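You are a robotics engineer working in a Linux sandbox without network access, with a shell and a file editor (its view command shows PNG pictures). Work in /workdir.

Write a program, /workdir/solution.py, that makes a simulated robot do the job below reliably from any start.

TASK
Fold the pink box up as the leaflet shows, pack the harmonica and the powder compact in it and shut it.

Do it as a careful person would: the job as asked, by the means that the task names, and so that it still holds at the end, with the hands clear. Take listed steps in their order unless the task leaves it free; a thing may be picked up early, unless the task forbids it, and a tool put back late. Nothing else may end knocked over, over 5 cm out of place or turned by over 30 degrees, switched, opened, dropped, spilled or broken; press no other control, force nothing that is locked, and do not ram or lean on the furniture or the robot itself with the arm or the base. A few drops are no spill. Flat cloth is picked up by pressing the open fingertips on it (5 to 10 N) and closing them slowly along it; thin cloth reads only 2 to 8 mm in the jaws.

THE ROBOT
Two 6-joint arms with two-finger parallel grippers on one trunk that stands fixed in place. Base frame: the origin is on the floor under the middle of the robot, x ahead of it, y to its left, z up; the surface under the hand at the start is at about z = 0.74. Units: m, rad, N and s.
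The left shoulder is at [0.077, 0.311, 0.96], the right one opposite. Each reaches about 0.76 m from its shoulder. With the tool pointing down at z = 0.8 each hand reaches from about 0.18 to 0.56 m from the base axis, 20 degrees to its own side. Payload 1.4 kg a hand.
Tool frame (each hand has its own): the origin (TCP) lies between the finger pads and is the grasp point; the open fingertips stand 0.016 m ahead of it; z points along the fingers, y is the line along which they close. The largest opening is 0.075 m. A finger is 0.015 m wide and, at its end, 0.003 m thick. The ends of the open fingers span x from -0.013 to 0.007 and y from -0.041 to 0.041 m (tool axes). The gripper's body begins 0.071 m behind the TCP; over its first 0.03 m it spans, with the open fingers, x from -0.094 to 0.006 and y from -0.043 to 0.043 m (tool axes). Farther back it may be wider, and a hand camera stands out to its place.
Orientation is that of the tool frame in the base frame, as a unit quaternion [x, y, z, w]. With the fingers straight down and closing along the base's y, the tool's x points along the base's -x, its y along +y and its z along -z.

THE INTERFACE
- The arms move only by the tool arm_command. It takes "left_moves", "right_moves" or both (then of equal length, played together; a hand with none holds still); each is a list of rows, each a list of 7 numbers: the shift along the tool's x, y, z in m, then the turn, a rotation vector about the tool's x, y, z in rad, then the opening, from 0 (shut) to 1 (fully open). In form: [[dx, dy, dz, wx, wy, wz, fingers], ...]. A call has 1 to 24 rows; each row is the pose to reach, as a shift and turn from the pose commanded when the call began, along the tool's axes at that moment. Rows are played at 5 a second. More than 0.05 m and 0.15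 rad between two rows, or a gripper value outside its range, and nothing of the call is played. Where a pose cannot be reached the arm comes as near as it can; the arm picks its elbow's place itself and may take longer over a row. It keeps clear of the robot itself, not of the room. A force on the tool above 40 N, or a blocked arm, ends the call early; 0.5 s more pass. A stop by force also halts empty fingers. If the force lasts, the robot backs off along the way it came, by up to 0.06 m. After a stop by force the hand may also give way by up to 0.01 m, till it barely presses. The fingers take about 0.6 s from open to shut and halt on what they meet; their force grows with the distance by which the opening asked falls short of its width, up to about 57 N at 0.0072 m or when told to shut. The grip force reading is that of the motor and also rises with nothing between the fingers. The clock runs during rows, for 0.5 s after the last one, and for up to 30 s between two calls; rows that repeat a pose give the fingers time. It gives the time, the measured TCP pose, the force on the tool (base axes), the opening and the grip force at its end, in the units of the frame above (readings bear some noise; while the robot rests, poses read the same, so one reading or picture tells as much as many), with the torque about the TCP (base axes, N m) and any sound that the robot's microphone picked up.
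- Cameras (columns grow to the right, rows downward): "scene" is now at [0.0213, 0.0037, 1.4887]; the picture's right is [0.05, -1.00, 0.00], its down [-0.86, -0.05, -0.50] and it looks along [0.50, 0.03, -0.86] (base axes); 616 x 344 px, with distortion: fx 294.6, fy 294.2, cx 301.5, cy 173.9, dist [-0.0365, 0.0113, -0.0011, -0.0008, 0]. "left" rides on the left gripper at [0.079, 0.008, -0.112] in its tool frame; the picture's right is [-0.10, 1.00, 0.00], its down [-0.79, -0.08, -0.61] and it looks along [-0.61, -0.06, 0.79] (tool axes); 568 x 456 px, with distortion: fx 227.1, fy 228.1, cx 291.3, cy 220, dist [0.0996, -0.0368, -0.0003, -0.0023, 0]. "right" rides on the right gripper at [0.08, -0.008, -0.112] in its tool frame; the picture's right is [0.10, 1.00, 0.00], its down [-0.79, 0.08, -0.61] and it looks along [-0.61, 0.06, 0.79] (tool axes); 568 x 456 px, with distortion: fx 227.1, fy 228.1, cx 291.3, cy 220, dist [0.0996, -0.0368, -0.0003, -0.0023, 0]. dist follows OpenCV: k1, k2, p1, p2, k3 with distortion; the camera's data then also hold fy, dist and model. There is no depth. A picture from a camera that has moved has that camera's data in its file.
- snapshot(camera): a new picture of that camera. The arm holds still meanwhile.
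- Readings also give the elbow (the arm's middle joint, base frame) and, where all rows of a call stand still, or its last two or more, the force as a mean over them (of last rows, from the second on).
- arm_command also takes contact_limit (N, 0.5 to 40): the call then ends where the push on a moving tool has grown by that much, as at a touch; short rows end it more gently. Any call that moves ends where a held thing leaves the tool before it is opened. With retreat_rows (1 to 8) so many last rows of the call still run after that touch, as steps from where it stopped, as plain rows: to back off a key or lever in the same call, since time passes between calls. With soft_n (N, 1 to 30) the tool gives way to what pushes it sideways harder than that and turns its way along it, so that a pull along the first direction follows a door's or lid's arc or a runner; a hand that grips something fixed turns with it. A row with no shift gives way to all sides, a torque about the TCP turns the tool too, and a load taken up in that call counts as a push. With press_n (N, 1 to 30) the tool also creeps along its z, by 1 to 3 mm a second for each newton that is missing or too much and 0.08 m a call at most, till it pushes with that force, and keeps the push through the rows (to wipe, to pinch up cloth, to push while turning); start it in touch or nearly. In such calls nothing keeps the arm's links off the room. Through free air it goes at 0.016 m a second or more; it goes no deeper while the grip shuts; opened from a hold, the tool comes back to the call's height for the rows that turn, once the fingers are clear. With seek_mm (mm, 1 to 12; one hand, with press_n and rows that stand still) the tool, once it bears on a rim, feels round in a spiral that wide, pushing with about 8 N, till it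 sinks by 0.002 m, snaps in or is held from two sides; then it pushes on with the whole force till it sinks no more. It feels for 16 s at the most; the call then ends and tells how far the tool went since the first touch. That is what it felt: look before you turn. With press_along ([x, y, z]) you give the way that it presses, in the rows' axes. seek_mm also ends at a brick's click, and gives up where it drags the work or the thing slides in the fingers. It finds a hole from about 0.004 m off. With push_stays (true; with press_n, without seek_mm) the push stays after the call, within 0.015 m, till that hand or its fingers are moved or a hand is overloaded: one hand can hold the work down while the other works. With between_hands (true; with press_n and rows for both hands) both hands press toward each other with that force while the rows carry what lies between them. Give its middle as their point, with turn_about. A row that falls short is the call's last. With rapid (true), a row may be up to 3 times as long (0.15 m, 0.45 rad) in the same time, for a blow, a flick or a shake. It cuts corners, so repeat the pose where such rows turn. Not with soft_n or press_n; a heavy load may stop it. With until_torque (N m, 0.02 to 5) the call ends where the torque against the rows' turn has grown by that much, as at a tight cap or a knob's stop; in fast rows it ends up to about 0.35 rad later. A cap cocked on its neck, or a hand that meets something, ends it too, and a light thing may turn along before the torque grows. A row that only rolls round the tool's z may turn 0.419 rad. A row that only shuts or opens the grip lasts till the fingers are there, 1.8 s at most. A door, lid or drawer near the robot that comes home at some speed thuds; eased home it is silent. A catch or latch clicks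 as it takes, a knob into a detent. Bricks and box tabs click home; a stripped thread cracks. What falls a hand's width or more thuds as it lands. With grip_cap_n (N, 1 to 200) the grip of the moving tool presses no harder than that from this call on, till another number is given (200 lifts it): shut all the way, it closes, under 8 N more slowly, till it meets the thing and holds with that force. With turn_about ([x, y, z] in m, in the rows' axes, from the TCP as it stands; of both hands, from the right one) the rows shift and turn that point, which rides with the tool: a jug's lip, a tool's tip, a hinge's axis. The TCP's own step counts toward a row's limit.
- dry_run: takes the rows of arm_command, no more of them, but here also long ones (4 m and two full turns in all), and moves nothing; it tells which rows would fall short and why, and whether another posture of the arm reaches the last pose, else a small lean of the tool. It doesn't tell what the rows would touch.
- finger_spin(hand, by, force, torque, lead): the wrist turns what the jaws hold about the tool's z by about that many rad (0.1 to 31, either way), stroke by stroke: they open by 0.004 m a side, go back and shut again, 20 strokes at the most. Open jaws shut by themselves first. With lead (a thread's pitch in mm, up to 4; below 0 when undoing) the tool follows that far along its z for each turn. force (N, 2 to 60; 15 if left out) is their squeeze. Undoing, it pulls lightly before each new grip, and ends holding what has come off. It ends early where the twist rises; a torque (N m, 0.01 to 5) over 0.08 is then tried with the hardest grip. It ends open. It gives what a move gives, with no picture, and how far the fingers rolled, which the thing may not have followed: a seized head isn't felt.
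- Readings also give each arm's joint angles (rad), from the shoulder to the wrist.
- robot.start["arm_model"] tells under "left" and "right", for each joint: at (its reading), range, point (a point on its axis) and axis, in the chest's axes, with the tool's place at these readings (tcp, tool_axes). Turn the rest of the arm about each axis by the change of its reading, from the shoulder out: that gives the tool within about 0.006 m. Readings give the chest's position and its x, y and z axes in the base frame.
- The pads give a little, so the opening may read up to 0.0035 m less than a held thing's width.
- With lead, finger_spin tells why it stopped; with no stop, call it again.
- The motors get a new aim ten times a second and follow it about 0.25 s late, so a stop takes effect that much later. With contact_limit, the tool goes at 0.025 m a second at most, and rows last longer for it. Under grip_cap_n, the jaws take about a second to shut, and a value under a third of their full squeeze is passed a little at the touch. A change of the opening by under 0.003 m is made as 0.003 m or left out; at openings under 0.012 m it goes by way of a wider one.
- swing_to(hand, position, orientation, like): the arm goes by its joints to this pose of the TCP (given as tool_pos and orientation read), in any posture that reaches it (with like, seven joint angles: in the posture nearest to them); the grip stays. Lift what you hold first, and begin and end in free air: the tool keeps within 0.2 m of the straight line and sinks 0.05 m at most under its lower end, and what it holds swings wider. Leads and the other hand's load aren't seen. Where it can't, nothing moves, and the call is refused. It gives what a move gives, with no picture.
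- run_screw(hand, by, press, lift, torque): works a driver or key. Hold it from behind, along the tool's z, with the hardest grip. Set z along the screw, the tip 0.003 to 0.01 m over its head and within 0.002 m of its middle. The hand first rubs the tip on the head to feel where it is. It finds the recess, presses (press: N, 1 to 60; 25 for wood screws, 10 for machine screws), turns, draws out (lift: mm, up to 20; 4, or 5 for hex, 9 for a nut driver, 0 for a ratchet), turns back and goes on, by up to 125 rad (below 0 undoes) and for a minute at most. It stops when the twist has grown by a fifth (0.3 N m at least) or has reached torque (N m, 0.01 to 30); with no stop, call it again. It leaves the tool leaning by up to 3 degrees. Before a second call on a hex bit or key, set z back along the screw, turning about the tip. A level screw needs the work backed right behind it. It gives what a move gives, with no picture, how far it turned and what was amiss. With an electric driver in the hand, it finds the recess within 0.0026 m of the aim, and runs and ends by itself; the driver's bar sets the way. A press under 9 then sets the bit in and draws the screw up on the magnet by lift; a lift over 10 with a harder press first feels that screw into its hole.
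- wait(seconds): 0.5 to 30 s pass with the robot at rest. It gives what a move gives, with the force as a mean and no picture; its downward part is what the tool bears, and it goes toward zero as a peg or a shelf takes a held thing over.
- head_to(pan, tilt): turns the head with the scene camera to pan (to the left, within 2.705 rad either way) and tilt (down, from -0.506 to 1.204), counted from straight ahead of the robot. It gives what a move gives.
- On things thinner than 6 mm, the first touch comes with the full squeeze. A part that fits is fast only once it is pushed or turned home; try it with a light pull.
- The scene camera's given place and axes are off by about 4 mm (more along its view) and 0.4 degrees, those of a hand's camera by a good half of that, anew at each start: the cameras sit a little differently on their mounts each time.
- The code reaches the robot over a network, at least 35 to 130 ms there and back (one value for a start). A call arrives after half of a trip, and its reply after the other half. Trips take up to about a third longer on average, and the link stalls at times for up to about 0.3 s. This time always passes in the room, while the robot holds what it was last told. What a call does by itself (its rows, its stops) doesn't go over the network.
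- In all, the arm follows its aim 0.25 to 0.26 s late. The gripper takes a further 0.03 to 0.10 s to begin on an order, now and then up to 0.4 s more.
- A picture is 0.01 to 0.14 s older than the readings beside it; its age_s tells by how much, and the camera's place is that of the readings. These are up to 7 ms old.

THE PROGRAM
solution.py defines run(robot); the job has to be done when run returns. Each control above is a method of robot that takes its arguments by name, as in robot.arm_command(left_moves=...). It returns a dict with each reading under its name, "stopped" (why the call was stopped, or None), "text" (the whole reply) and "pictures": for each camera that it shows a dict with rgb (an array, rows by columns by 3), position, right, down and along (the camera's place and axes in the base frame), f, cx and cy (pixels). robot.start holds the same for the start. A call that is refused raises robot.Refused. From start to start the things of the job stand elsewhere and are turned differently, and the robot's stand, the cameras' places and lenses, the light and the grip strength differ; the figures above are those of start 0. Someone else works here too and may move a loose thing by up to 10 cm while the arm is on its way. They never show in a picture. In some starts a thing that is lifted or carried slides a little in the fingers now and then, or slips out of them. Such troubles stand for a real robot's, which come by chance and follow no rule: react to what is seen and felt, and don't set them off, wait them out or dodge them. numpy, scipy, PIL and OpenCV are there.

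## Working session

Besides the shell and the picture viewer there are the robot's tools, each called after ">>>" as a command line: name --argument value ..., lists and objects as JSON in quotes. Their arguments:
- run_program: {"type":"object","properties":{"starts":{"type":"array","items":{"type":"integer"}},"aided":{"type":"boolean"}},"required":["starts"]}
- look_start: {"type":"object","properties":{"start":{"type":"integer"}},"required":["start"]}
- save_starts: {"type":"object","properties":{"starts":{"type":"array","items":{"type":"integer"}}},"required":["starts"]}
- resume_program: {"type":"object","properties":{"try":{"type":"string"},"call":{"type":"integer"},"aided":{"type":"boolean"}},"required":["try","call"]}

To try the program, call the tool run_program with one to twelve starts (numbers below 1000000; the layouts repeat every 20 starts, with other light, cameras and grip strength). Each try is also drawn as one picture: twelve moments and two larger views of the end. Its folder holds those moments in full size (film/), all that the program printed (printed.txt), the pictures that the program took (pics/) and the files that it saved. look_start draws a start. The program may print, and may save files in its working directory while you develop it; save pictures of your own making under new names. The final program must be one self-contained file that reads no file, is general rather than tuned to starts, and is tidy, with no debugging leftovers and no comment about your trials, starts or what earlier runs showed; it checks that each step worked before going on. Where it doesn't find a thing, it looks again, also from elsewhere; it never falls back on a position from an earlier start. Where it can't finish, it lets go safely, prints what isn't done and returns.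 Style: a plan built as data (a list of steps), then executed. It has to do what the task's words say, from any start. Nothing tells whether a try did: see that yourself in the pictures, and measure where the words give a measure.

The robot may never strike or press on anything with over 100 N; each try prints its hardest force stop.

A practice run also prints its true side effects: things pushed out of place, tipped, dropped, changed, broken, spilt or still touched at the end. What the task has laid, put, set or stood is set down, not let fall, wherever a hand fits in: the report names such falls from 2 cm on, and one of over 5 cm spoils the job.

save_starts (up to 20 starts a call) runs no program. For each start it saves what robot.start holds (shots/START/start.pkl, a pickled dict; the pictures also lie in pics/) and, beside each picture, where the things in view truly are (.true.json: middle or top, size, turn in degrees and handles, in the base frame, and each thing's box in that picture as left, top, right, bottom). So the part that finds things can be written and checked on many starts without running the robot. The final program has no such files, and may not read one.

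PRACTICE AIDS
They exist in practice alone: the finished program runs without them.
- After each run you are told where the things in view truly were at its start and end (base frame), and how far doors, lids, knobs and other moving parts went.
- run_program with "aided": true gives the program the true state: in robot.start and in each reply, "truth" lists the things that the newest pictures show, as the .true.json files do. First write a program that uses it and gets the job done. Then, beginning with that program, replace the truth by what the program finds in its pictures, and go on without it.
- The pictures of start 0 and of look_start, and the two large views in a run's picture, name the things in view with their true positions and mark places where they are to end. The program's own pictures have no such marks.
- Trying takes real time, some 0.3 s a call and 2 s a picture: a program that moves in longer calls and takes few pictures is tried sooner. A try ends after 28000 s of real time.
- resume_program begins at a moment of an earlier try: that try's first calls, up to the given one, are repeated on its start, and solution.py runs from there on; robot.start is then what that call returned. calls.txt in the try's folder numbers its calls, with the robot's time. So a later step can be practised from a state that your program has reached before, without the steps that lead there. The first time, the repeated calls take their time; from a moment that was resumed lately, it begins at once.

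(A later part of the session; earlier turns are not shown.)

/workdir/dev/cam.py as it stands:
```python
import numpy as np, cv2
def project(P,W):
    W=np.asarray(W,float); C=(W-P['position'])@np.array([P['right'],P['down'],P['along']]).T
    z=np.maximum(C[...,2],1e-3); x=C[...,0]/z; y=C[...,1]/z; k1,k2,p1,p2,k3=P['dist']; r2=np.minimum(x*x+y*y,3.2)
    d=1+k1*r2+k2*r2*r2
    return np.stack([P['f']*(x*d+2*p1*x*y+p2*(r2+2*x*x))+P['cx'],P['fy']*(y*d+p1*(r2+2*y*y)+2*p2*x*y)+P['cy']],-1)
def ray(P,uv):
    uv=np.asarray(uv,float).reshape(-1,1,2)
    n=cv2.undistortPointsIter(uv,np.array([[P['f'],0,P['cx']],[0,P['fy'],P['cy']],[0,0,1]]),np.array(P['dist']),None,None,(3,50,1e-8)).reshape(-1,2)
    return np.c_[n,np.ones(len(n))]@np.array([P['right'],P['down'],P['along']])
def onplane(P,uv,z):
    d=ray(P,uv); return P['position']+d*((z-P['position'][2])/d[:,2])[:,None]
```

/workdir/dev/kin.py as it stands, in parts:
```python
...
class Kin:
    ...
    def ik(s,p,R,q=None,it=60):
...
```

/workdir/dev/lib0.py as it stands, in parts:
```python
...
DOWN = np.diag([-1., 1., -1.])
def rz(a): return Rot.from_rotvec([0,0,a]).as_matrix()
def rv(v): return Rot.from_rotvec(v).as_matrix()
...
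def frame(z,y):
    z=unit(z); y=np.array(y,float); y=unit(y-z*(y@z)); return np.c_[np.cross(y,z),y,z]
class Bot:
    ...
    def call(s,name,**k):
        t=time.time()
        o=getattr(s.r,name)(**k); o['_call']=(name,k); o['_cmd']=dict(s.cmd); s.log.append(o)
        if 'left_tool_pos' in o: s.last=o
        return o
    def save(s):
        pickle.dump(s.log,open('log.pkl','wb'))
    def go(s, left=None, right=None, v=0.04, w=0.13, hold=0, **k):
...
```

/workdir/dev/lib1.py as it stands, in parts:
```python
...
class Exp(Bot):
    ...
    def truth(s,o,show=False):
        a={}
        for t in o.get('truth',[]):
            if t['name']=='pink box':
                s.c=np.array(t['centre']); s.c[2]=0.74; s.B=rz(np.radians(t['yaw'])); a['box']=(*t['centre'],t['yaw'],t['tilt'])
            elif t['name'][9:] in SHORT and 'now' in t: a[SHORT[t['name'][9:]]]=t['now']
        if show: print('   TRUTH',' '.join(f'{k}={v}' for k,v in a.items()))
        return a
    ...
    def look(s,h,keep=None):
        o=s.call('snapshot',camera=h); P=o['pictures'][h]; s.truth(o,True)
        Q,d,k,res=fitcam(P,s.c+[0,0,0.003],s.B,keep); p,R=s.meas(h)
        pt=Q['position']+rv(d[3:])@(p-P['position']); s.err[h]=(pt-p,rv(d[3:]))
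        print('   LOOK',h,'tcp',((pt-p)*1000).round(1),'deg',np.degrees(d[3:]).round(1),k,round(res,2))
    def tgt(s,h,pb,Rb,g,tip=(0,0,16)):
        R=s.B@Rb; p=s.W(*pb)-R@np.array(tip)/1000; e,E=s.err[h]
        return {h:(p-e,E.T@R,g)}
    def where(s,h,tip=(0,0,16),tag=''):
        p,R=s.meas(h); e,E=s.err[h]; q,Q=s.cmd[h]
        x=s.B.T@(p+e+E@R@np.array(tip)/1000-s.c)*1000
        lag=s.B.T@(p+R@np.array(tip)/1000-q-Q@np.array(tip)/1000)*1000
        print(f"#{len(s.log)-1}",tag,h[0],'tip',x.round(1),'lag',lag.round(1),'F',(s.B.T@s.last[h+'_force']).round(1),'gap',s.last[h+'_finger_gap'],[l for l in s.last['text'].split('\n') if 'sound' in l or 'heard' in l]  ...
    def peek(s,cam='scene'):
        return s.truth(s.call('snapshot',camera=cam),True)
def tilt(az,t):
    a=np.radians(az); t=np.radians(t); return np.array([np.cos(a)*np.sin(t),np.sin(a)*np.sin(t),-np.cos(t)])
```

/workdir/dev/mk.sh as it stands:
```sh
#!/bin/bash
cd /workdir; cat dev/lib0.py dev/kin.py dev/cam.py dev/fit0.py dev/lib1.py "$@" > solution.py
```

>>> run_program --starts '[17]' --aided true

```text
start 17: the program ran to its end; ended at 27 s after 29 calls; force stops 0; side effects: parcel box is still touched; parcel box inner is still touched; picture: runs/006_start17/film.png
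truly, at the start (base frame, m): pink box middle [0.337, 0.015, 0.741], turned 13.0 degrees; harmonica middle [0.53, 0.145, 0.749], turned -82.0 degrees; pink box inside top [0.336, 0.017, 0.743], turned 13.0 degrees; powder compact middle [0.559, -0.231, 0.748], turned -105.0 degrees; cedar ring middle [0.285, 0.455, 0.79], turned -81.0 degrees; folded orange t-shirt middle [0.286, 0.46, 0.771], turned -89.0 degrees; cedar block middle [0.245, -0.485, 0.779], turned -73.0 degrees; brush middle [0.32, -0.485, 0.784], turned -88.0 degrees; folded grey shorts middle [0.286, -0.482, 0.763], turned -89.0 degrees; folded red t-shirt middle [0.285, 0.452, 0.75], turned -91.0 degrees; folded black shorts middle [0.273, -0.492, 0.747], turned -91.0 degrees; pink box lid flap middle [0.271, 0.312, 0.741], turned to 0.0 degrees (shut 90.0, open 0.0); blue shorts middle [0.521, 0.43, 0.775], its own corners (two of the hem, then the upper outer ends) [[0.472, 0.446, 0.745], [0.514, 0.33, 0.745], [0.555, 0.379, 0.745], [0.552, 0.423, 0.745]], the middle of its top edge [0.615, 0.459, 0.749], 26% lying open; tub middle [0.517, 0.43, 0.777], turned -90.0 degrees; green t-shirt middle [0.52, -0.451, 0.776], its own corners (two of the hem, then the upper outer ends) [[0.441, -0.455, 0.745], [0.513, -0.447, 0.745], [0.569, -0.549, 0.745], [0.465, -0.374, 0.745]], the middle of its top edge [0.604, -0.474, 0.749], 21% lying open; pink box lid middle [0.292, 0.218, 0.741], turned to 0.0 degrees (shut 90.0, open 0.0)
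truly, at the end (base frame, m): pink box middle [0.33, 0.037, 0.741], turned 12.0 degrees; harmonica middle [0.53, 0.145, 0.749], turned -82.0 degrees; pink box inside top [0.329, 0.038, 0.743], turned 12.0 degrees; powder compact middle [0.559, -0.231, 0.748], turned -105.0 degrees; pink box inner wall middle [0.365, -0.131, 0.742], turned to -0.0 degrees (shut 90.0, open 0.0); pink box wall top middle [0.358, -0.099, 0.742], turned to -0.0 degrees (shut 90.0, open 0.0); pink box front wall middle [0.352, -0.067, 0.742], turned to 0.0 degrees (shut 90.0, open 0.0); pink box right side middle [0.438, 0.06, 0.742], turned to 0.1 degrees (shut 90.0, open 0.0); pink box left side middle [0.221, 0.014, 0.742], turned to 0.1 degrees (shut 90.0, open 0.0); pink box right front ear middle [0.459, -0.041, 0.742], turned to 0.0 degrees (shut 90.0, open 0.0); pink box left front ear middle [0.242, -0.087, 0.742], turned to 0.0 degrees (shut 90.0, open 0.0); pink box back wall middle [0.308, 0.141, 0.741], turned to 0.0 degrees (shut 90.0, open 0.0); pink box right back ear middle [0.417, 0.16, 0.742], turned to 0.0 degrees (shut 90.0, open 0.0); pink box left back ear middle [0.2, 0.114, 0.742], turned to 0.1 degrees (shut 90.0, open 0.0); pink box lid middle [0.287, 0.24, 0.742], turned to -0.0 degrees (shut 90.0, open 0.0); pink box right lid wing middle [0.384, 0.263, 0.742], turned to 0.1 degrees (shut 90.0, open 0.0)
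truly, parts that move: pink box lid flap turns from 90 (shut) to 0 (open) degrees: 0 at the start, 0 to 0 on the way, 0 at the end; pink box lid turns from 90 (shut) to 0 (open) degrees: 0 at the start, 0 to 0 on the way, -0 at the end; pink box front wall turns from 90 (shut) to 0 (open) degrees: -0 at the start, -0 to -0 on the way, 0 at the end; pink box left side turns from 90 (shut) to 0 (open) degrees: -0 at the start, -0 to 0.1 on the way, 0.1 at the end; pink box wall top turns from 90 (shut) to 0 (open) degrees: -0 at the start, -0 to -0 on the way, -0 at the end; pink box right side turns from 90 (shut) to 0 (open) degrees: -0 at the start, -0 to 0.1 on the way, 0.1 at the end; pink box back wall turns from 90 (shut) to 0 (open) degrees: -0 at the start, -0 to -0 on the way, 0 at the end; pink box left front ear turns from 90 (shut) to 0 (open) degrees: -0 at the start, -0 to -0 on the way, 0 at the end
 F [-2.5  3.1  4.8] gap 0.0 
#6  l tip [ -1.1 -21.4   9.4] lag [-1.1 -1.4 16.4] F [-1.9  3.5  6.6] gap 0.0 
#7  l tip [ -1.1 -21.4   9.3] lag [-1.1 -1.4 21.3] F [-1.9  4.1  8.2] gap 0.0 
   TRUTH box=(0.337, 0.015, 0.741, 13.0, 0) IW=-0.0 FW=0.0 WT=-0.0 Ls=0.0 Rs=0.0 BW=0.0 LFe=0.0 RFe=0.0 LBe=0.0 RBe=0.0 Lid=-0.0 Lw=0.0
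   LOOK right tcp [ 6.5 -1.7  4.6] deg [ 1.5 -2.2  0.6] 155 0.36
   TRUTH box=(0.337, 0.015, 0.741, 13.0, 0) IW=-0.0 WT=-0.0 FW=0.0 Ls=0.0 Rs=0.0 BW=0.0 LFe=0.0 RFe=0.0 LBe=0.0 RBe=0.0 Lid=-0.0 Lw=0.0
   LOOK right tcp [ 7.1 -1.9  4.5] deg [ 1.5 -2.1  0.5] 145 0.43
#12  r tip [   2.6 -221.7   11.8] lag [ 2.1 -1.5  3.8] F [ 0.7 -0.9  0.7] gap 0.0751 
#13  r tip [   2.4 -221.5    7. ] lag [ 2.4 -1.5  3.9] F [-1.4 -0.5  2.4] gap 0.0751 
#14  r tip [   3.2 -221.6    4.8] lag [ 3.2 -1.6  4.8] F [ 0.4 -1.   3.2] gap 0.0749 
#15  r tip [   3.3 -221.7    4.6] lag [ 3.3 -1.7  7.6] F [-1.1 -0.6  3.1] gap 0.0749 
#16  r tip [   3.6 -221.5    4.3] lag [ 3.6 -1.5 10.3] F [-1.6 -0.9  4.3] gap 0.0749 
#17  r tip [   5.5 -216.9    4.3] lag [  5.5 -11.9   8.3] F [ 2.5 -6.5  5.2] gap 0.0749 
   TRUTH box=(0.337, 0.015, 0.741, 13.0, 0) IW=-0.0 WT=-0.0 FW=0.0 Ls=0.0 Rs=0.0 BW=0.0 LFe=0.0 RFe=0.0 LBe=0.0 RBe=0.0 Lid=-0.0 Lw=0.0
#19  r tip [   7.3 -210.9    4.2] lag [  7.4 -13.9   8.2] F [ 2.5 -6.8  4.9] gap 0.0749 
   TRUTH box=(0.337, 0.015, 0.741, 13.0, 0) IW=-0.0 WT=-0.0 FW=0.0 Ls=0.0 Rs=0.0 BW=0.0 LFe=0.0 RFe=0.0 LBe=0.0 RBe=0.0 Lid=-0.0 Lw=0.0
#21  r tip [   8.9 -204.8    4.4] lag [  8.9 -15.8   8.4] F [ 4.6 -7.1  5.4] gap 0.0749 
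   TRUTH box=(0.337, 0.015, 0.741, 13.0, 0) IW=-0.0 WT=-0.0 FW=0.0 Ls=0.0 Rs=0.0 BW=0.0 LFe=0.0 RFe=0.0 LBe=0.0 RBe=0.0 Lid=-0.0 Lw=0.0
#23  r tip [   8.3 -197.     4.3] lag [  8.3 -16.    8.4] F [ 3.5 -8.2  6.1] gap 0.0749 
   TRUTH box=(0.336, 0.017, 0.741, 12.0, 0) IW=0.0 WT=0.0 FW=0.0 Ls=0.0 Rs=0.0 BW=0.0 LFe=0.0 RFe=0.0 LBe=0.0 RBe=0.0 Lid=-0.0 Lw=0.0
#25  r tip [   9.2 -190.6    4.1] lag [  9.2 -17.6   8.1] F [ 2.5 -7.9  6.3] gap 0.0751 
   TRUTH box=(0.334, 0.025, 0.741, 12.0, 0) IW=-0.0 WT=0.0 FW=0.0 Rs=0.1 Ls=0.1 RFe=0.0 LFe=0.0 BW=0.0 RBe=0.0 LBe=0.1 Lid=-0.0 Rw=0.0
#27  r tip [   9.5 -186.6    4.2] lag [  9.5 -21.6   8.2] F [ 3.1 -9.6  8.3] gap 0.0751 
   TRUTH box=(0.33, 0.037, 0.741, 12.0, 0) IW=-0.0 WT=-0.0 FW=0.0 Rs=0.1 Ls=0.1 RFe=0.0 LFe=0.0 BW=0.0 RBe=0.0 LBe=0.1 Lid=-0.0 Rw=0.1
   TRUTH box=(0.33, 0.037, 0.741, 12.0, 0) IW=-0.0 WT=-0.0 FW=0.0 Rs=0.1 Ls=0.1 RFe=0.0 LFe=0.0 BW=0.0 RBe=0.0 LBe=0.1 Lid=-0.0 Rw=0.1
```

```bash
cd /workdir; head -8 runs/006_start17/printed.txt | cut -c1-200; cat > dev/show.py <<'EOF'
import sys,glob
from PIL import Image
run=sorted(glob.glob('/workdir/runs/*'+(sys.argv[1] if sys.argv[1]!='-' else '')+'*'))[-1]
if sys.argv[1]!='-': run=sorted(glob.glob(f'/workdir/runs/{sys.argv[1]}*'))[-1]
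fs=sorted(glob.glob(run+'/pics/*.png'))
if len(sys.argv)<3: print(run,[(i,f.split('/')[-1][:-4]) for i,f in enumerate(fs)]); sys.exit()
ims=[]
for a in sys.argv[2:]:
    a,*crop=a.split(':')
    im=Image.open(fs[int(a)]).convert('RGB')
    if 'scene' not in fs[int(a)]: im=im.rotate(180)
    if crop: im=im.crop(tuple(map(int,crop[0].split(','))))
    elif 'scene' in fs[int(a)]: im=im.crop((150,60,470,300))
    else: im=im.crop((40,100,528,456))
    ims.append(im.resize((560,int(560*im.height/im.width)),Image.LANCZOS))
n=len(ims); c=min(n,3) if n!=4 else 2; h=max(i.height for i in ims)
W=Image.new('RGB',(560*c,h*((n+c-1)//c)))
for i,im in enumerate(ims): W.paste(im,(560*(i%c),h*(i//c)))
W.save('/workdir/v/a.png')
EOF
python3 dev/show.py -; python3 dev/show.py - 7 9:280,180,480,340 -2:280,180,480,340
```

```text
   TRUTH box=(0.337, 0.015, 0.741, 13.0, 0) FW=-0.0 Ls=-0.0 WT=-0.0 Rs=-0.0 BW=-0.0 LFe=-0.0 RFe=-0.0 IW=-0.0 LBe=0.0 RBe=0.0
   LOOK left tcp [-4.4 -5.6  6.4] deg [-2.8 -1.8  2.2] 118 0.39
#3  l tip [ -1.4 -20.3  13. ] lag [-1.4 -0.3  3. ] F [-0.9  1.9  1.3] gap 0.0 
#4  l tip [ -1.2 -21.4   9.6] lag [-1.2 -1.4  6.6] F [-4.1  5.4  3.2] gap 0.0 
#5  l tip [ -1.  -21.3   9.6] lag [-1.  -1.3 11.6] F [-2.5  3.1  4.8] gap 0.0 
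#6  l tip [ -1.1 -21.4   9.4] lag [-1.1 -1.4 16.4] F [-1.9  3.5  6.6] gap 0.0 
#7  l tip [ -1.1 -21.4   9.3] lag [-1.1 -1.4 21.3] F [-1.9  4.1  8.2] gap 0.0 
   TRUTH box=(0.337, 0.015, 0.741, 13.0, 0) IW=-0.0 FW=0.0 WT=-0.0 Ls=0.0 Rs=0.0 BW=0.0 LFe=0.0 RFe=0.0 LBe=0.0 RBe=0.0 Lid=-0.0 Lw=0.0
/workdir/runs/006_start17 [(0, '000_left'), (1, '000_right'), (2, '000_scene'), (3, '002_left'), (4, '012_right'), (5, '014_right'), (6, '021_right'), (7, '023_right'), (8, '026_right'), (9, '028_right'), (10, '030_right'), (11, '032_right'), (12, '033_scene')]
```

View /workdir/v/a.png

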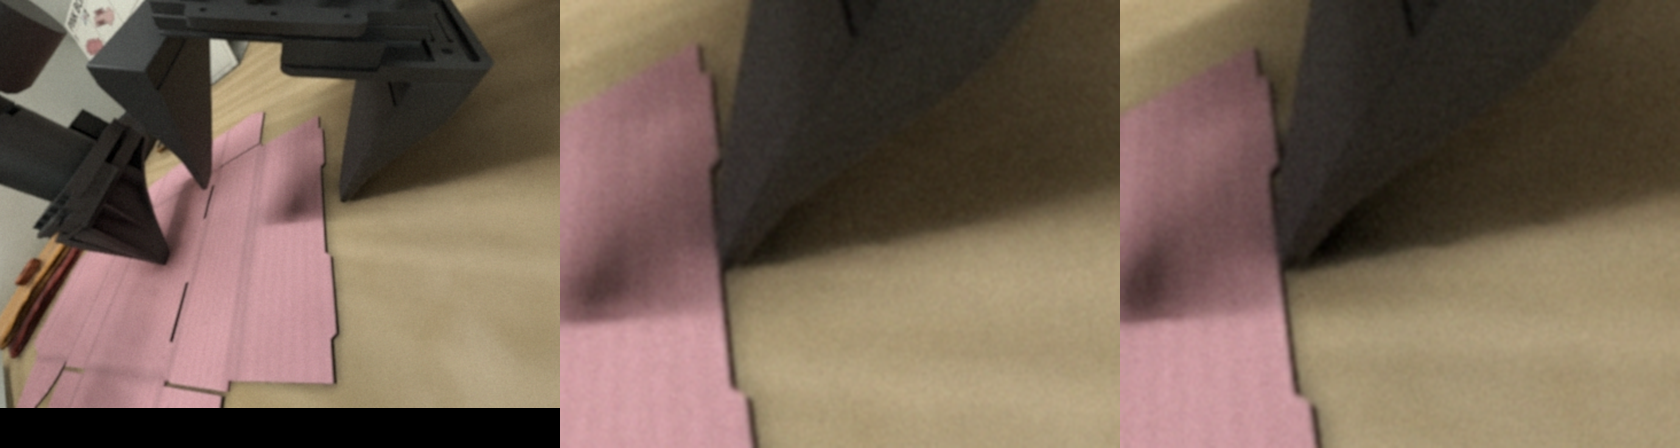

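```bash
cd /workdir; cat >> dev/lib1.py <<'EOF'
import io,sys,contextlib
class Replay:
    def __init__(s,robot,run,n):
        s.robot=robot; s.L=pickle.load(open(f'/workdir/runs/{run}/log.pkl','rb')); s.start=s.L[0]; s.i=0; s.n=n; s.Refused=robot.Refused
        s.out=sys.stdout; sys.stdout=io.StringIO()
    def __getattr__(s,name):
        def f(**k):
            s.i+=1
            if s.i<=s.n:
                o=dict(s.L[s.i]); assert o['_call'][0]==name,(s.i,name)
                return o
            sys.stdout=s.out
            return getattr(s.robot,name)(**k)
        return f
EOF
cat > dev/e4.py <<'EOF'
def run(robot):
    b=Exp(Replay(robot,'006_start17',24))
    b.go(**b.tgt('left',(0,-20,60),DOWN,0)); b.look('left')
    b.go(**b.tgt('left',(0,-20,10),DOWN,0)); b.where('left')
    for z in (3,-2,-7,-12):
        b.go(**b.tgt('left',(0,-20,z),DOWN,0),hold=2); b.where('left')
    R=frame(tilt(90,45),[0,1,0]); tip=(0,-39,16)
    b.go(**b.tgt('right',(0,-225,120),R,1,tip))
    b.go(**b.tgt('right',(0,-225,20),R,1,tip)); b.look('right')
    b.go(**b.tgt('right',(0,-220,8),R,1,tip)); b.look('right'); b.where('right',tip)
    for z in (3,0,-3,-6):
        b.go(**b.tgt('right',(0,-220,z),R,1,tip),hold=2); b.where('right',tip)
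    for v in range(-205,-180,8):
        b.go(**b.tgt('right',(0,v,-4),R,1,tip),v=0.005); b.where('right',tip); b.peek('right')
    p,Q=b.cmd['left']; b.go(left=(p+b.B@[0,-0.008,-0.02],Q)); b.where('left')
    for v,z in [(-183,5),(-182,12),(-180,20),(-176,30),(-170,40)]:
        b.go(**b.tgt('right',(0,v,z),R,1,tip),v=0.005); b.where('right',tip); b.peek('right')
    b.go(**b.tgt('right',(0,-230,50),R,1,tip),v=0.005); b.where('right',tip); b.peek('right')
    b.save()
EOF
dev/mk.sh dev/e4.py
```

```text
(no output)
```

>>> resume_program --try "006_start17" --call 24 --aided true

```text
start 17: the program ran to its end; ended at 34 s after 13 calls; force stops 0; side effects: parcel box is still touched; picture: runs/007_start17/film.png
truly, at the start (base frame, m): pink box middle [0.337, 0.015, 0.741], turned 13.0 degrees; harmonica middle [0.53, 0.145, 0.749], turned -82.0 degrees; pink box inside top [0.336, 0.017, 0.743], turned 13.0 degrees; powder compact middle [0.559, -0.231, 0.748], turned -105.0 degrees; cedar ring middle [0.285, 0.455, 0.79], turned -81.0 degrees; folded orange t-shirt middle [0.286, 0.46, 0.771], turned -89.0 degrees; cedar block middle [0.245, -0.485, 0.779], turned -73.0 degrees; brush middle [0.32, -0.485, 0.784], turned -88.0 degrees; folded grey shorts middle [0.286, -0.482, 0.763], turned -89.0 degrees; folded red t-shirt middle [0.285, 0.452, 0.75], turned -91.0 degrees; folded black shorts middle [0.273, -0.492, 0.747], turned -91.0 degrees; pink box lid flap middle [0.271, 0.312, 0.741], turned to 0.0 degrees (shut 90.0, open 0.0); blue shorts middle [0.521, 0.43, 0.775], its own corners (two of the hem, then the upper outer ends) [[0.472, 0.446, 0.745], [0.514, 0.33, 0.745], [0.555, 0.379, 0.745], [0.552, 0.423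, 0.745]], the middle of its top edge [0.615, 0.459, 0.749], 26% lying open; tub middle [0.517, 0.43, 0.777], turned -90.0 degrees; green t-shirt middle [0.52, -0.451, 0.776], its own corners (two of the hem, then the upper outer ends) [[0.441, -0.455, 0.745], [0.513, -0.447, 0.745], [0.569, -0.549, 0.745], [0.465, -0.374, 0.745]], the middle of its top edge [0.604, -0.474, 0.749], 21% lying open; pink box lid middle [0.292, 0.218, 0.741], turned to 0.0 degrees (shut 90.0, open 0.0)
truly, at the end (base frame, m): pink box middle [0.336, 0.017, 0.741], turned 12.0 degrees; harmonica middle [0.53, 0.145, 0.749], turned -82.0 degrees; pink box inside top [0.336, 0.019, 0.743], turned 12.0 degrees; powder compact middle [0.559, -0.231, 0.748], turned -105.0 degrees; pink box front wall middle [0.359, -0.086, 0.741], turned to 0.0 degrees (shut 90.0, open 0.0); pink box inner wall middle [0.373, -0.15, 0.742], turned to -0.0 degrees (shut 90.0, open 0.0); pink box wall top middle [0.366, -0.119, 0.742], turned to -0.0 degrees (shut 90.0, open 0.0); pink box left side middle [0.228, -0.007, 0.742], turned to 0.0 degrees (shut 90.0, open 0.0); pink box right side middle [0.445, 0.041, 0.741], turned to 0.0 degrees (shut 90.0, open 0.0); pink box back wall middle [0.313, 0.121, 0.741], turned to 0.0 degrees (shut 90.0, open 0.0); pink box left front ear middle [0.25, -0.107, 0.742], turned to 0.0 degrees (shut 90.0, open 0.0); pink box right front ear middle [0.467, -0.059, 0.742], turned to 0.0 degrees (shut 90.0, open 0.0); pink box left back ear middle [0.206, 0.094, 0.742], turned to 0.0 degrees (shut 90.0, open 0.0); pink box right back ear middle [0.422, 0.141, 0.741], turned to 0.0 degrees (shut 90.0, open 0.0); pink box lid middle [0.291, 0.22, 0.741], turned to -0.0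 degrees (shut 90.0, open 0.0); pink box left lid wing middle [0.194, 0.202, 0.742], turned to 0.0 degrees (shut 90.0, open 0.0)
truly, parts that move: pink box lid flap turns from 90 (shut) to 0 (open) degrees: 0 at the start, 0 to 0 on the way, 0 at the end; pink box lid turns from 90 (shut) to 0 (open) degrees: 0 at the start, 0 to 0 on the way, -0 at the end; pink box front wall turns from 90 (shut) to 0 (open) degrees: -0 at the start, -0 to -0 on the way, 0 at the end; pink box left side turns from 90 (shut) to 0 (open) degrees: -0 at the start, -0 to -0 on the way, 0 at the end; pink box wall top turns from 90 (shut) to 0 (open) degrees: -0 at the start, -0 to -0 on the way, -0 at the end; pink box right side turns from 90 (shut) to 0 (open) degrees: -0 at the start, -0 to -0 on the way, 0 at the end; pink box back wall turns from 90 (shut) to 0 (open) degrees: -0 at the start, -0 to -0 on the way, 0 at the end; pink box left front ear turns from 90 (shut) to 0 (open) degrees: -0 at the start, -0 to -0 on the way, 0 at the end
#25  l tip [ -1.9 -23.6   9.1] lag [-2.8  6.6 41.1] F [-2.8  8.1 15.2] gap 0.0 
#26  r tip [   5.4 -199.4    4.6] lag [  5.4 -16.4  -0.4] F [ 0.7 -5.2  3.3] gap 0.0751 
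   TRUTH box=(0.336, 0.017, 0.741, 12.0, 0) IW=0.0 WT=0.0 FW=0.0 Ls=0.0 Rs=0.0 BW=0.0 LFe=0.0 RFe=0.0 LBe=0.0 RBe=0.0 Lid=-0.0 Lw=0.0
#28  r tip [   4.7 -199.     5.3] lag [  4.7 -17.   -6.7] F [ 2.9 -6.6 -0.2] gap 0.0751 
   TRUTH box=(0.336, 0.017, 0.741, 12.0, 0) IW=0.0 WT=0.0 FW=0.0 Ls=0.0 Rs=0.0 BW=0.0 LFe=0.0 RFe=0.0 LBe=0.0 RBe=0.0 Lid=-0.0 Lw=0.0
#30  r tip [   2.6 -183.    14. ] lag [ 2.6 -3.  -6. ] F [ 4.3 -1.9 -2.7] gap 0.0751 
   TRUTH box=(0.336, 0.017, 0.741, 12.0, 0) IW=-0.0 WT=-0.0 FW=0.0 Ls=0.0 Rs=0.0 LFe=0.0 BW=0.0 RFe=0.0 LBe=0.0 RBe=0.0 Lid=-0.0 Lw=0.0
#32  r tip [   0.3 -179.6   24. ] lag [ 0.3 -3.6 -6. ] F [ 2.7 -0.9 -2.4] gap 0.0751 
   TRUTH box=(0.336, 0.017, 0.741, 12.0, 0) IW=-0.0 WT=-0.0 FW=0.0 Ls=0.0 Rs=0.0 BW=0.0 LFe=0.0 RFe=0.0 LBe=0.0 RBe=0.0 Lid=-0.0 Lw=0.0
#34  r tip [   0.8 -172.8   34.2] lag [ 0.8 -2.8 -5.8] F [ 3.2  0.3 -1.4] gap 0.0751 
   TRUTH box=(0.336, 0.017, 0.741, 12.0, 0) IW=-0.0 WT=-0.0 FW=0.0 Ls=0.0 Rs=0.0 BW=0.0 LFe=0.0 RFe=0.0 LBe=0.0 RBe=0.0 Lid=-0.0 Lw=0.0
#36  r tip [   0.3 -227.    52.5] lag [0.3 3.  2.5] F [-4.5  2.3  0.6] gap 0.0751 
   TRUTH box=(0.336, 0.017, 0.741, 12.0, 0) FW=0.0 IW=-0.0 WT=-0.0 Ls=0.0 Rs=0.0 BW=0.0 LFe=0.0 RFe=0.0 LBe=0.0 RBe=0.0 Lid=-0.0 Lw=0.0
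```

```bash
cd /workdir; python3 - <<'EOF'
s=open('dev/lib1.py').read()
s=s.replace("if show: print('   TRUTH',' '.join(f'{k}={v}' for k,v in a.items()))","if show: print('   T',' '.join(f'{k}={v}' for k,v in a.items() if k=='box' or abs(v)>0.3))")
open('dev/lib1.py','w').write(s)
EOF
cat > dev/e4.py <<'EOF'
def run(robot):
    b=Exp(Replay(robot,'006_start17',7))
    b.go(**b.tgt('left',(0,-20,60),DOWN,0)); b.look('left')
    b.go(**b.tgt('left',(0,-20,10),DOWN,0)); b.where('left')
    for z in (3,-2,-7,-12):
        b.go(**b.tgt('left',(0,-20,z),DOWN,0),hold=2); b.where('left')
    b.go(**b.tgt('left',(0,-28,-35),DOWN,0),hold=2); b.where('left')
    tip=(0,-37.5,16)
    for t in (8,20):
        R=frame(tilt(90,t),[0,1,0])
        b.go(**b.tgt('right',(0,-215,60),R,1,tip))
        b.go(**b.tgt('right',(0,-215,15),R,1,tip)); b.look('right')
        b.go(**b.tgt('right',(0,-208,-3),R,1,tip),hold=1); b.where('right',tip)
        b.go(**b.tgt('right',(0,-184,-2),R,1,tip),v=0.008); b.where('right',tip)
        for v,z in [(-184,12),(-183,22),(-178,35),(-168,50)]:
            b.go(**b.tgt('right',(0,v,z),R,1,tip),v=0.005); b.where('right',tip); b.peek('right')
        b.go(**b.tgt('right',(0,-230,50),R,1,tip),v=0.01); b.peek('right')
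    b.save()
EOF
dev/mk.sh dev/e4.py
```

```text
(no output)
```

>>> resume_program --try "006_start17" --call 7 --aided true

```text
start 17: the program ran to its end; ended at 32 s after 31 calls; force stops 1, the hardest at 40 N; side effects: none; picture: runs/008_start17/film.png
truly, at the start (base frame, m): pink box middle [0.337, 0.015, 0.741], turned 13.0 degrees; harmonica middle [0.53, 0.145, 0.749], turned -82.0 degrees; pink box inside top [0.336, 0.017, 0.743], turned 13.0 degrees; powder compact middle [0.559, -0.231, 0.748], turned -105.0 degrees; cedar ring middle [0.285, 0.455, 0.79], turned -81.0 degrees; folded orange t-shirt middle [0.286, 0.46, 0.771], turned -89.0 degrees; cedar block middle [0.245, -0.485, 0.779], turned -73.0 degrees; brush middle [0.32, -0.485, 0.784], turned -88.0 degrees; folded grey shorts middle [0.286, -0.482, 0.763], turned -89.0 degrees; folded red t-shirt middle [0.285, 0.452, 0.75], turned -91.0 degrees; folded black shorts middle [0.273, -0.492, 0.747], turned -91.0 degrees; pink box lid flap middle [0.271, 0.312, 0.741], turned to 0.0 degrees (shut 90.0, open 0.0); blue shorts middle [0.521, 0.43, 0.775], its own corners (two of the hem, then the upper outer ends) [[0.472, 0.446, 0.745], [0.514, 0.33, 0.745], [0.555, 0.379, 0.745], [0.552, 0.423, 0.745]], the middle of its top edge [0.615, 0.459, 0.749], 26% lying open; tub middle [0.517, 0.43, 0.777], turned -90.0 degrees; green t-shirt middle [0.52, -0.451, 0.776], its own corners (two of the hem, then the upper outer ends) [[0.441, -0.455, 0.745], [0.513, -0.447, 0.745], [0.569, -0.549, 0.745], [0.465, -0.374, 0.745]], the middle of its top edge [0.604, -0.474, 0.749], 21% lying open; pink box lid middle [0.292, 0.218, 0.741], turned to 0.0 degrees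 (shut 90.0, open 0.0)
truly, at the end (base frame, m): pink box middle [0.335, 0.022, 0.741], turned 12.0 degrees; harmonica middle [0.53, 0.145, 0.749], turned -82.0 degrees; pink box inside top [0.334, 0.024, 0.743], turned 12.0 degrees; powder compact middle [0.559, -0.231, 0.748], turned -105.0 degrees; pink box inner wall middle [0.372, -0.145, 0.742], turned to -0.0 degrees (shut 90.0, open 0.0); pink box front wall middle [0.358, -0.082, 0.742], turned to 0.0 degrees (shut 90.0, open 0.0); pink box wall top middle [0.365, -0.114, 0.742], turned to -0.0 degrees (shut 90.0, open 0.0); pink box left side middle [0.226, -0.002, 0.742], turned to 0.0 degrees (shut 90.0, open 0.0); pink box right side middle [0.443, 0.046, 0.742], turned to 0.0 degrees (shut 90.0, open 0.0); pink box left front ear middle [0.248, -0.102, 0.742], turned to 0.0 degrees (shut 90.0, open 0.0); pink box right front ear middle [0.465, -0.054, 0.742], turned to 0.0 degrees (shut 90.0, open 0.0); pink box back wall middle [0.312, 0.126, 0.741], turned to 0.0 degrees (shut 90.0, open 0.0); pink box left back ear middle [0.204, 0.099, 0.742], turned to 0.0 degrees (shut 90.0, open 0.0); pink box right back ear middle [0.421, 0.146, 0.742], turned to 0.0 degrees (shut 90.0, open 0.0); pink box lid middle [0.29, 0.225, 0.741], turned to -0.0 degrees (shut 90.0, open 0.0); pink box left lid wing middle [0.192, 0.207, 0.741], turned to 0.0 degrees (shut 90.0, open 0.0)
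truly, parts that move: pink box lid flap turns from 90 (shut) to 0 (open) degrees: 0 at the start, 0 to 0 on the way, 0 at the end; pink box lid turns from 90 (shut) to 0 (open) degrees: 0 at the start, 0 to 0 on the way, -0 at the end; pink box front wall turns from 90 (shut) to 0 (open) degrees: -0 at the start, -0 to -0 on the way, 0 at the end; pink box left side turns from 90 (shut) to 0 (open) degrees: -0 at the start, -0 to -0 on the way, 0 at the end; pink box wall top turns from 90 (shut) to 0 (open) degrees: -0 at the start, -0 to -0 on the way, -0 at the end; pink box right side turns from 90 (shut) to 0 (open) degrees: -0 at the start, -0 to -0 on the way, 0 at the end; pink box back wall turns from 90 (shut) to 0 (open) degrees: -0 at the start, -0 to -0 on the way, 0 at the end; pink box left front ear turns from 90 (shut) to 0 (open) degrees: -0 at the start, -0 to -0 on the way, 0 at the end
] gap 0.0751 
STOPPED ['right hand out of reach, approached as far as the arm can: row 1 (row 1: the arm would meet the other arm; short by 0.008 m and 0.0 rad)']
#13  r tip [   1.7 -221.8   70. ] lag [ 0. -0. -0.] F [-3.7 -0.2  0.1] gap 0.0751 
STOPPED ['right hand out of reach, approached as far as the arm can: row 1 (row 1: the arm would meet the other arm; short by 0.005 m and 0.0 rad)']
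#14  r tip [   1.7 -221.8   70. ] lag [ 0. -0. -0.] F [-2.7 -0.3  0.5] gap 0.0751 
   T box=(0.337, 0.015, 0.741, 13.0, 0)
STOPPED ['right hand out of reach, approached as far as the arm can: row 1 (row 1: the arm would meet the other arm; short by 0.005 m and 0.0 rad)']
#16  r tip [   1.8 -221.8   70. ] lag [ 0. -0. -0.] F [-2.9 -0.5  0.9] gap 0.0751 
   T box=(0.337, 0.015, 0.741, 13.0, 0)
STOPPED ['right hand out of reach, approached as far as the arm can: row 1 (row 1: the arm would meet the other arm; short by 0.005 m and 0.0 rad)']
#18  r tip [   1.9 -221.7   70. ] lag [-0.  0. -0.] F [-2.5  0.1  1. ] gap 0.0751 
   T box=(0.337, 0.015, 0.741, 13.0, 0)
STOPPED ['right hand out of reach, approached as far as the arm can: row 1 (row 1: the arm would meet the other arm; short by 0.005 m and 0.0 rad)']
#20  r tip [   1.9 -221.7   70. ] lag [-0.  0.  0.] F [-2.8  0.1  0.7] gap 0.0751 
   T box=(0.337, 0.015, 0.741, 13.0, 0)
   T box=(0.337, 0.015, 0.741, 13.0, 0)
   T box=(0.337, 0.015, 0.741, 13.0, 0)
   LOOK right tcp [2.8 2.2 3.6] deg [ 0.4 -2.6  1.3] 83 0.47
STOPPED stopped in row 2 (right hand): the force on the tool passed its limit at 40 N (the readings are from after the stop); the commanded pose is now the measured one
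#27  r tip [  -0.3 -208.4    4.9] lag [0. 0. 0.] F [1.7 0.7 0.4] gap 0.0751 
#28  r tip [   0.2 -198.4    4.5] lag [  0.2 -14.4   6.5] F [-4.7 -3.7  4.4] gap 0.0751 
#29  r tip [  -3.  -188.5    7.3] lag [-3.  -4.5 -4.7] F [-1.4 -0.4 -0.5] gap 0.0751 
   T box=(0.335, 0.022, 0.742, 12.0, 0)
#31  r tip [   1.  -186.1   16.7] lag [ 1.  -3.1 -5.3] F [ 3.1 -1.  -1.1] gap 0.0751 
   T box=(0.335, 0.022, 0.741, 12.0, 0)
#33  r tip [  -4.1 -181.7   27.8] lag [-4.1 -3.7 -7.2] F [-0.7 -1.3 -2.2] gap 0.0751 
   T box=(0.335, 0.022, 0.741, 12.0, 0)
STOPPED ['right hand out of reach, approached as far as the arm can: row 3 (row 3: the arm would meet the other arm; short by 0.007 m and 0.0 rad)']
#35  r tip [  -3.2 -178.4   33.3] lag [-0.  0. -0.] F [ 0.5 -1.  -2. ] gap 0.0751 
   T box=(0.335, 0.022, 0.741, 12.0, 0)
   T box=(0.335, 0.022, 0.741, 12.0, 0)
```

```bash
cd /workdir; cat > dev/e5.py <<'EOF'
def run(robot):
    b=Exp(robot)
    RL=frame(tilt(-90,25),[0,1,0])
    b.go(**b.tgt('left',(0,40,60),RL,0)); b.look('left')
    b.go(**b.tgt('left',(0,40,12),RL,0))
    b.go(**b.tgt('left',(0,40,-4),RL,0),v=0.004)
    b.go(**b.tgt('left',(0,30,-40),RL,0),v=0.01); b.where('left')
    tip=(0,-37.5,16)
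    for t in (4,10):
        R=frame(tilt(90,t),[0,1,0])
        b.go(**b.tgt('right',(0,-215,60),R,1,tip))
        b.go(**b.tgt('right',(0,-215,15),R,1,tip)); b.look('right')
        b.go(**b.tgt('right',(0,-208,-3),R,1,tip),v=0.004); b.where('right',tip)
        b.go(**b.tgt('right',(0,-175,-2),R,1,tip),v=0.008); b.where('right',tip)
        for v,z in [(-175,8),(-175,14),(-175,22),(-170,35),(-160,50)]:
            b.go(**b.tgt('right',(0,v,z),R,1,tip),v=0.003); b.where('right',tip); b.peek('right')
        b.go(**b.tgt('right',(0,-230,50),R,1,tip),v=0.01); b.peek('right')
    b.save()
EOF
dev/mk.sh dev/e5.py
```

```text
(no output)
```

>>> run_program --starts '[17]' --aided true

```text
start 17: the program ran to its end; ended at 41 s after 39 calls; force stops 1, the hardest at 40 N; side effects: parcel box is still touched; picture: runs/009_start17/film.png
truly, at the start (base frame, m): pink box middle [0.337, 0.015, 0.741], turned 13.0 degrees; harmonica middle [0.53, 0.145, 0.749], turned -82.0 degrees; pink box inside top [0.336, 0.017, 0.743], turned 13.0 degrees; powder compact middle [0.559, -0.231, 0.748], turned -105.0 degrees; cedar ring middle [0.285, 0.455, 0.79], turned -81.0 degrees; folded orange t-shirt middle [0.286, 0.46, 0.771], turned -89.0 degrees; cedar block middle [0.245, -0.485, 0.779], turned -73.0 degrees; brush middle [0.32, -0.485, 0.784], turned -88.0 degrees; folded grey shorts middle [0.286, -0.482, 0.763], turned -89.0 degrees; folded red t-shirt middle [0.285, 0.452, 0.75], turned -91.0 degrees; folded black shorts middle [0.273, -0.492, 0.747], turned -91.0 degrees; pink box lid flap middle [0.271, 0.312, 0.741], turned to 0.0 degrees (shut 90.0, open 0.0); blue shorts middle [0.521, 0.43, 0.775], its own corners (two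 of the hem, then the upper outer ends) [[0.472, 0.446, 0.745], [0.514, 0.33, 0.745], [0.555, 0.379, 0.745], [0.552, 0.423, 0.745]], the middle of its top edge [0.615, 0.459, 0.749], 26% lying open; tub middle [0.517, 0.43, 0.777], turned -90.0 degrees; green t-shirt middle [0.52, -0.451, 0.776], its own corners (two of the hem, then the upper outer ends) [[0.441, -0.455, 0.745], [0.513, -0.447, 0.745], [0.569, -0.549, 0.745], [0.465, -0.374, 0.745]], the middle of its top edge [0.604, -0.474, 0.749], 21% lying open; pink box lid middle [0.292, 0.218, 0.741], turned to 0.0 degrees (shut 90.0, open 0.0)
truly, at the end (base frame, m): pink box middle [0.333, 0.018, 0.741], turned 5.0 degrees; harmonica middle [0.53, 0.145, 0.749], turned -82.0 degrees; pink box inside top [0.333, 0.02, 0.743], turned 5.0 degrees; powder compact middle [0.559, -0.231, 0.748], turned -105.0 degrees; pink box inner wall middle [0.348, -0.153, 0.742], turned to -0.1 degrees (shut 90.0, open 0.0); pink box wall top middle [0.345, -0.12, 0.742], turned to -0.1 degrees (shut 90.0, open 0.0); pink box back wall middle [0.324, 0.124, 0.741], turned to 0.0 degrees (shut 90.0, open 0.0); pink box front wall middle [0.342, -0.088, 0.742], turned to 0.1 degrees (shut 90.0, open 0.0); pink box right side middle [0.444, 0.028, 0.742], turned to 0.2 degrees (shut 90.0, open 0.0); pink box left side middle [0.222, 0.009, 0.742], turned to 0.2 degrees (shut 90.0, open 0.0); pink box right back ear middle [0.434, 0.13, 0.742], turned to 0.1 degrees (shut 90.0, open 0.0); pink box left back ear middle [0.213, 0.111, 0.742], turned to 0.2 degrees (shut 90.0, open 0.0); pink box left front ear middle [0.231, -0.094, 0.742], turned to -0.0 degrees (shut 90.0, open 0.0); pink box right front ear middle [0.452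, -0.074, 0.742], turned to 0.1 degrees (shut 90.0, open 0.0); pink box lid middle [0.315, 0.225, 0.741], turned to -0.0 degrees (shut 90.0, open 0.0); pink box right lid wing middle [0.414, 0.237, 0.742], turned to 0.1 degrees (shut 90.0, open 0.0)
truly, parts that move: pink box lid flap turns from 90 (shut) to 0 (open) degrees: 0 at the start, 0 to 0 on the way, 0 at the end; pink box lid turns from 90 (shut) to 0 (open) degrees: 0 at the start, 0 to 0 on the way, -0 at the end; pink box back wall turns from 90 (shut) to 0 (open) degrees: -0 at the start, -0 to -0 on the way, 0 at the end; pink box left side turns from 90 (shut) to 0 (open) degrees: -0 at the start, -0 to 0.2 on the way, 0.2 at the end; pink box left back ear turns from 90 (shut) to 0 (open) degrees: 0 at the start, 0 to 0.2 on the way, 0.2 at the end; pink box right side turns from 90 (shut) to 0 (open) degrees: -0 at the start, -0 to 0.2 on the way, 0.2 at the end; pink box right back ear turns from 90 (shut) to 0 (open) degrees: 0 at the start, 0 to 0.2 on the way, 0.1 at the end; pink box front wall turns from 90 (shut) to 0 (open) degrees: -0 at the start, -0 to 10.6 on the way, 0.1 at the end
   T box=(0.337, 0.015, 0.741, 13.0, 0)
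   LOOK left tcp [-3.6  1.8 10.3] deg [-2.7 -2.1  1.4] 121 0.04
STOPPED stopped in row 4 (left hand): the force on the tool passed its limit at 40 N (the readings are from after the stop); the commanded pose is now the measured one
#5  l tip [ 1.5 19.   8.8] lag [ 0. -0.  0.] F [-0.1  0.3  0.3] gap 0.0 
   T box=(0.345, -0.005, 0.741, 13.0, 0)
   LOOK right tcp [3.4 1.2 6. ] deg [1.1 0.1 1.4] 87 0.39
#9  r tip [   4.  -202.7    5.8] lag [4.  5.3 8.8] F [-0.2  1.9  5.3] gap 0.0749 
#10  r tip [   2.9 -194.3    7.6] lag [  2.9 -19.2   9.6] F [-2.6 -5.9  4.7] gap 0.0749 
#11  r tip [   1.1 -192.4    8.7] lag [  1.  -17.3   0.8] F [ 0.7 -4.1 -0.7] gap 0.0751 
   T box=(0.344, -0.001, 0.741, 12.0, 0) IW=0.8 WT=0.9
#13  r tip [   0.3 -193.7   10.9] lag [  0.3 -18.7  -3.1] F [ 4.5 -2.8 -2.4] gap 0.0751 
   T box=(0.343, 0.001, 0.741, 11.0, 0) IW=0.8 WT=0.8 FW=1.1
#15  r tip [   1.4 -193.6   17.8] lag [  1.4 -18.6  -4.2] F [ 3.9 -3.  -1.3] gap 0.0751 
   T box=(0.342, 0.003, 0.741, 10.0, 0) IW=1.5 WT=1.8 FW=3.7
#17  r tip [  -1.1 -190.    31.1] lag [ -1.1 -20.   -3.8] F [ 2.6 -4.  -1.6] gap 0.0751 
   T box=(0.339, 0.006, 0.741, 9.0, 0) IW=4.3 WT=4.8 FW=6.7
#19  r tip [  -0.1 -163.7   45.1] lag [-0.1 -3.7 -4.9] F [ 1.9 -0.2 -1.7] gap 0.0751 
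   T box=(0.339, 0.006, 0.741, 9.0, 0) WT=0.4 IW=0.5
   T box=(0.339, 0.006, 0.741, 9.0, 0) IW=0.5 WT=0.4
   T box=(0.34, 0.006, 0.741, 9.0, 0) IW=0.5 WT=0.4
   LOOK right tcp [3.3 2.  5.9] deg [ 1.2 -0.   1.3] 90 0.38
#26  r tip [   2.8 -211.1    5.4] lag [ 2.8 -3.1  8.4] F [-2.  -1.2  5.9] gap 0.0751 
#27  r tip [   0.7 -194.7    5.9] lag [  0.7 -19.7   7.9] F [-5.6 -5.4  5.1] gap 0.0751 
#28  r tip [  -0.7 -193.2    6.4] lag [ -0.7 -18.2  -1.6] F [-1.5 -3.3 -0.4] gap 0.0751 
   T box=(0.339, 0.008, 0.741, 8.0, 0) IW=0.5
#30  r tip [   1.  -193.1    9. ] lag [  0.9 -18.   -5. ] F [ 6.2 -2.1 -2.7] gap 0.0751 
   T box=(0.338, 0.01, 0.741, 8.0, 0) IW=0.4 WT=0.4 FW=1.2
#32  r tip [  -1.5 -192.7   16.1] lag [ -1.5 -17.7  -5.9] F [ 3.  -2.1 -0.8] gap 0.0751 
   T box=(0.337, 0.012, 0.741, 7.0, 0) IW=1.3 WT=1.6 FW=3.6
#34  r tip [  -1.6 -189.6   29.8] lag [ -1.6 -19.5  -5.2] F [ 2.7 -4.4 -2.8] gap 0.0751 
   T box=(0.336, 0.014, 0.741, 6.0, 0) IW=4.3 WT=4.8 FW=7.1
#36  r tip [  -3.8 -183.2   43.9] lag [ -3.9 -23.1  -6.1] F [ 0.1 -3.2 -1.2] gap 0.0751 
   T box=(0.333, 0.018, 0.741, 5.0, 0) IW=7.6 WT=8.3 FW=10.6
   T box=(0.333, 0.018, 0.741, 5.0, 0)
```

```bash
cd /workdir; cat > dev/e6.py <<'EOF'
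def run(robot):
    b=Exp(robot); rng=np.random.default_rng(0); K={h:Kin(robot.start,h) for h in ('left','right')}
    b.go(left=([0.3,0.3,0.9],DOWN,0),right=([0.3,-0.3,0.9],DOWN,0))
    def rows(h,pp):
        p,R=b.cmd[h]; return [[float(x) for x in (*(R.T@(np.array(q)-p)),*Rot.from_matrix(R.T@Q).as_rotvec(),g)] for q,Q,g in pp]
    o=b.call('dry_run',left_moves=rows('left',[([0.35,0.05,0.8],DOWN,0)]*3),right_moves=rows('right',[([0.35,-0.3,0.8],DOWN,0),([0.35,0.05,0.8],DOWN,0),([0.35,-0.2,0.8],DOWN,0)]))
    print(o['text'],o.keys())
    o=b.call('dry_run',right_moves=rows('right',[([0.35,-0.1,0.77],DOWN,0),([0.1,-0.1,0.77],DOWN,0)]))
    print(o['text'])
    o=b.call('dry_run',right_moves=rows('right',[([0.35,-0.1,0.77],DOWN,0),([0.35,-0.1,0.6],DOWN,0)]))
    print(o['text'])
    b.save()
EOF
dev/mk.sh dev/e6.py
cat > /tmp/t.py <<'EOF'
import sys; sys.path.insert(0,'dev')
from kin import *; from lib0 import *; from cam import *
L=pickle.load(open('runs/003_start17/log.pkl','rb'))
K=Kin(L[0],'right')
def tilt(az,t):
    a=np.radians(az); t=np.radians(t); return np.array([np.cos(a)*np.sin(t),np.sin(a)*np.sin(t),-np.cos(t)])
print('right hand, tip z=0.75: max lean for azimuth 0,45,..315 (tool pointing that way)')
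for x in (0.2,0.28,0.36,0.44,0.5):
  for y in (-0.2,-0.05,0.1):
    out=[]
    for az in range(0,360,45):
        q=np.array([np.arctan2(y+.3,x-.06),0.7,1.6,0.8,1.57,0]); best=-1
        for t in range(0,91,5):
            R=rv(np.radians(t)*np.cross([0,0,-1],tilt(az,90)))@rz(q[0] if t==0 else y0)@DOWN if t else rz(np.arctan2(y+.3,x-.06))@DOWN
            y0=np.arctan2(y+.3,x-.06)
            q,e,m=K.ik(np.array([x,y,0.75])-R@[0,0,0.016],R,q)
            if e>1e-3: break
            best=t
        out.append(best)
    print(x,y,out)
import pickle
for s,uv in ((18,[(200,226),(450,249),(310,236)]),):
    P=pickle.load(open(f'shots/{s}/start.pkl','rb'))['pictures']['scene']
    for z in (0.85,0.87,0.89): print(z,onplane(P,uv,z))
EOF
python3 /tmp/t.py
```

```text
right hand, tip z=0.75: max lean for azimuth 0,45,..315 (tool pointing that way)
0.2 -0.2 [80, 25, 85, 80, 70, 65, 70, 85]
0.2 -0.05 [85, 55, 65, 80, 55, 40, 45, 65]
0.2 0.1 [80, 75, 70, 85, 30, 15, 15, 25]
0.28 -0.2 [50, 45, 85, 65, 50, 50, 65, 85]
0.28 -0.05 [85, 60, 80, 70, 40, 30, 35, 65]
0.28 0.1 [90, 75, 80, 80, 15, 5, 5, 20]
0.36 -0.2 [60, 65, 80, 50, 35, 35, 55, 85]
0.36 -0.05 [80, 65, 85, 55, 25, 20, 30, 70]
0.36 0.1 [-1, -1, -1, -1, -1, -1, -1, -1]
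0.44 -0.2 [65, 75, 80, 35, 20, 20, 45, 85]
0.44 -0.05 [80, 70, 90, 25, 5, 5, 10, 70]
0.44 0.1 [-1, -1, -1, -1, -1, -1, -1, -1]
0.5 -0.2 [70, 80, 70, 15, 5, 10, 25, 90]
0.5 -0.05 [-1, -1, -1, -1, -1, -1, -1, -1]
0.5 0.1 [-1, -1, -1, -1, -1, -1, -1, -1]
0.85 [[ 0.1612  0.2404  0.85  ]
 [ 0.1636 -0.2926  0.85  ]
 [ 0.1634  0.0027  0.85  ]]
0.87 [[ 0.1566  0.233   0.87  ]
 [ 0.1589 -0.2832  0.87  ]
 [ 0.1587  0.0028  0.87  ]]
0.89 [[ 0.1519  0.2256  0.89  ]
 [ 0.1542 -0.2737  0.89  ]
 [ 0.154   0.0029  0.89  ]]
```

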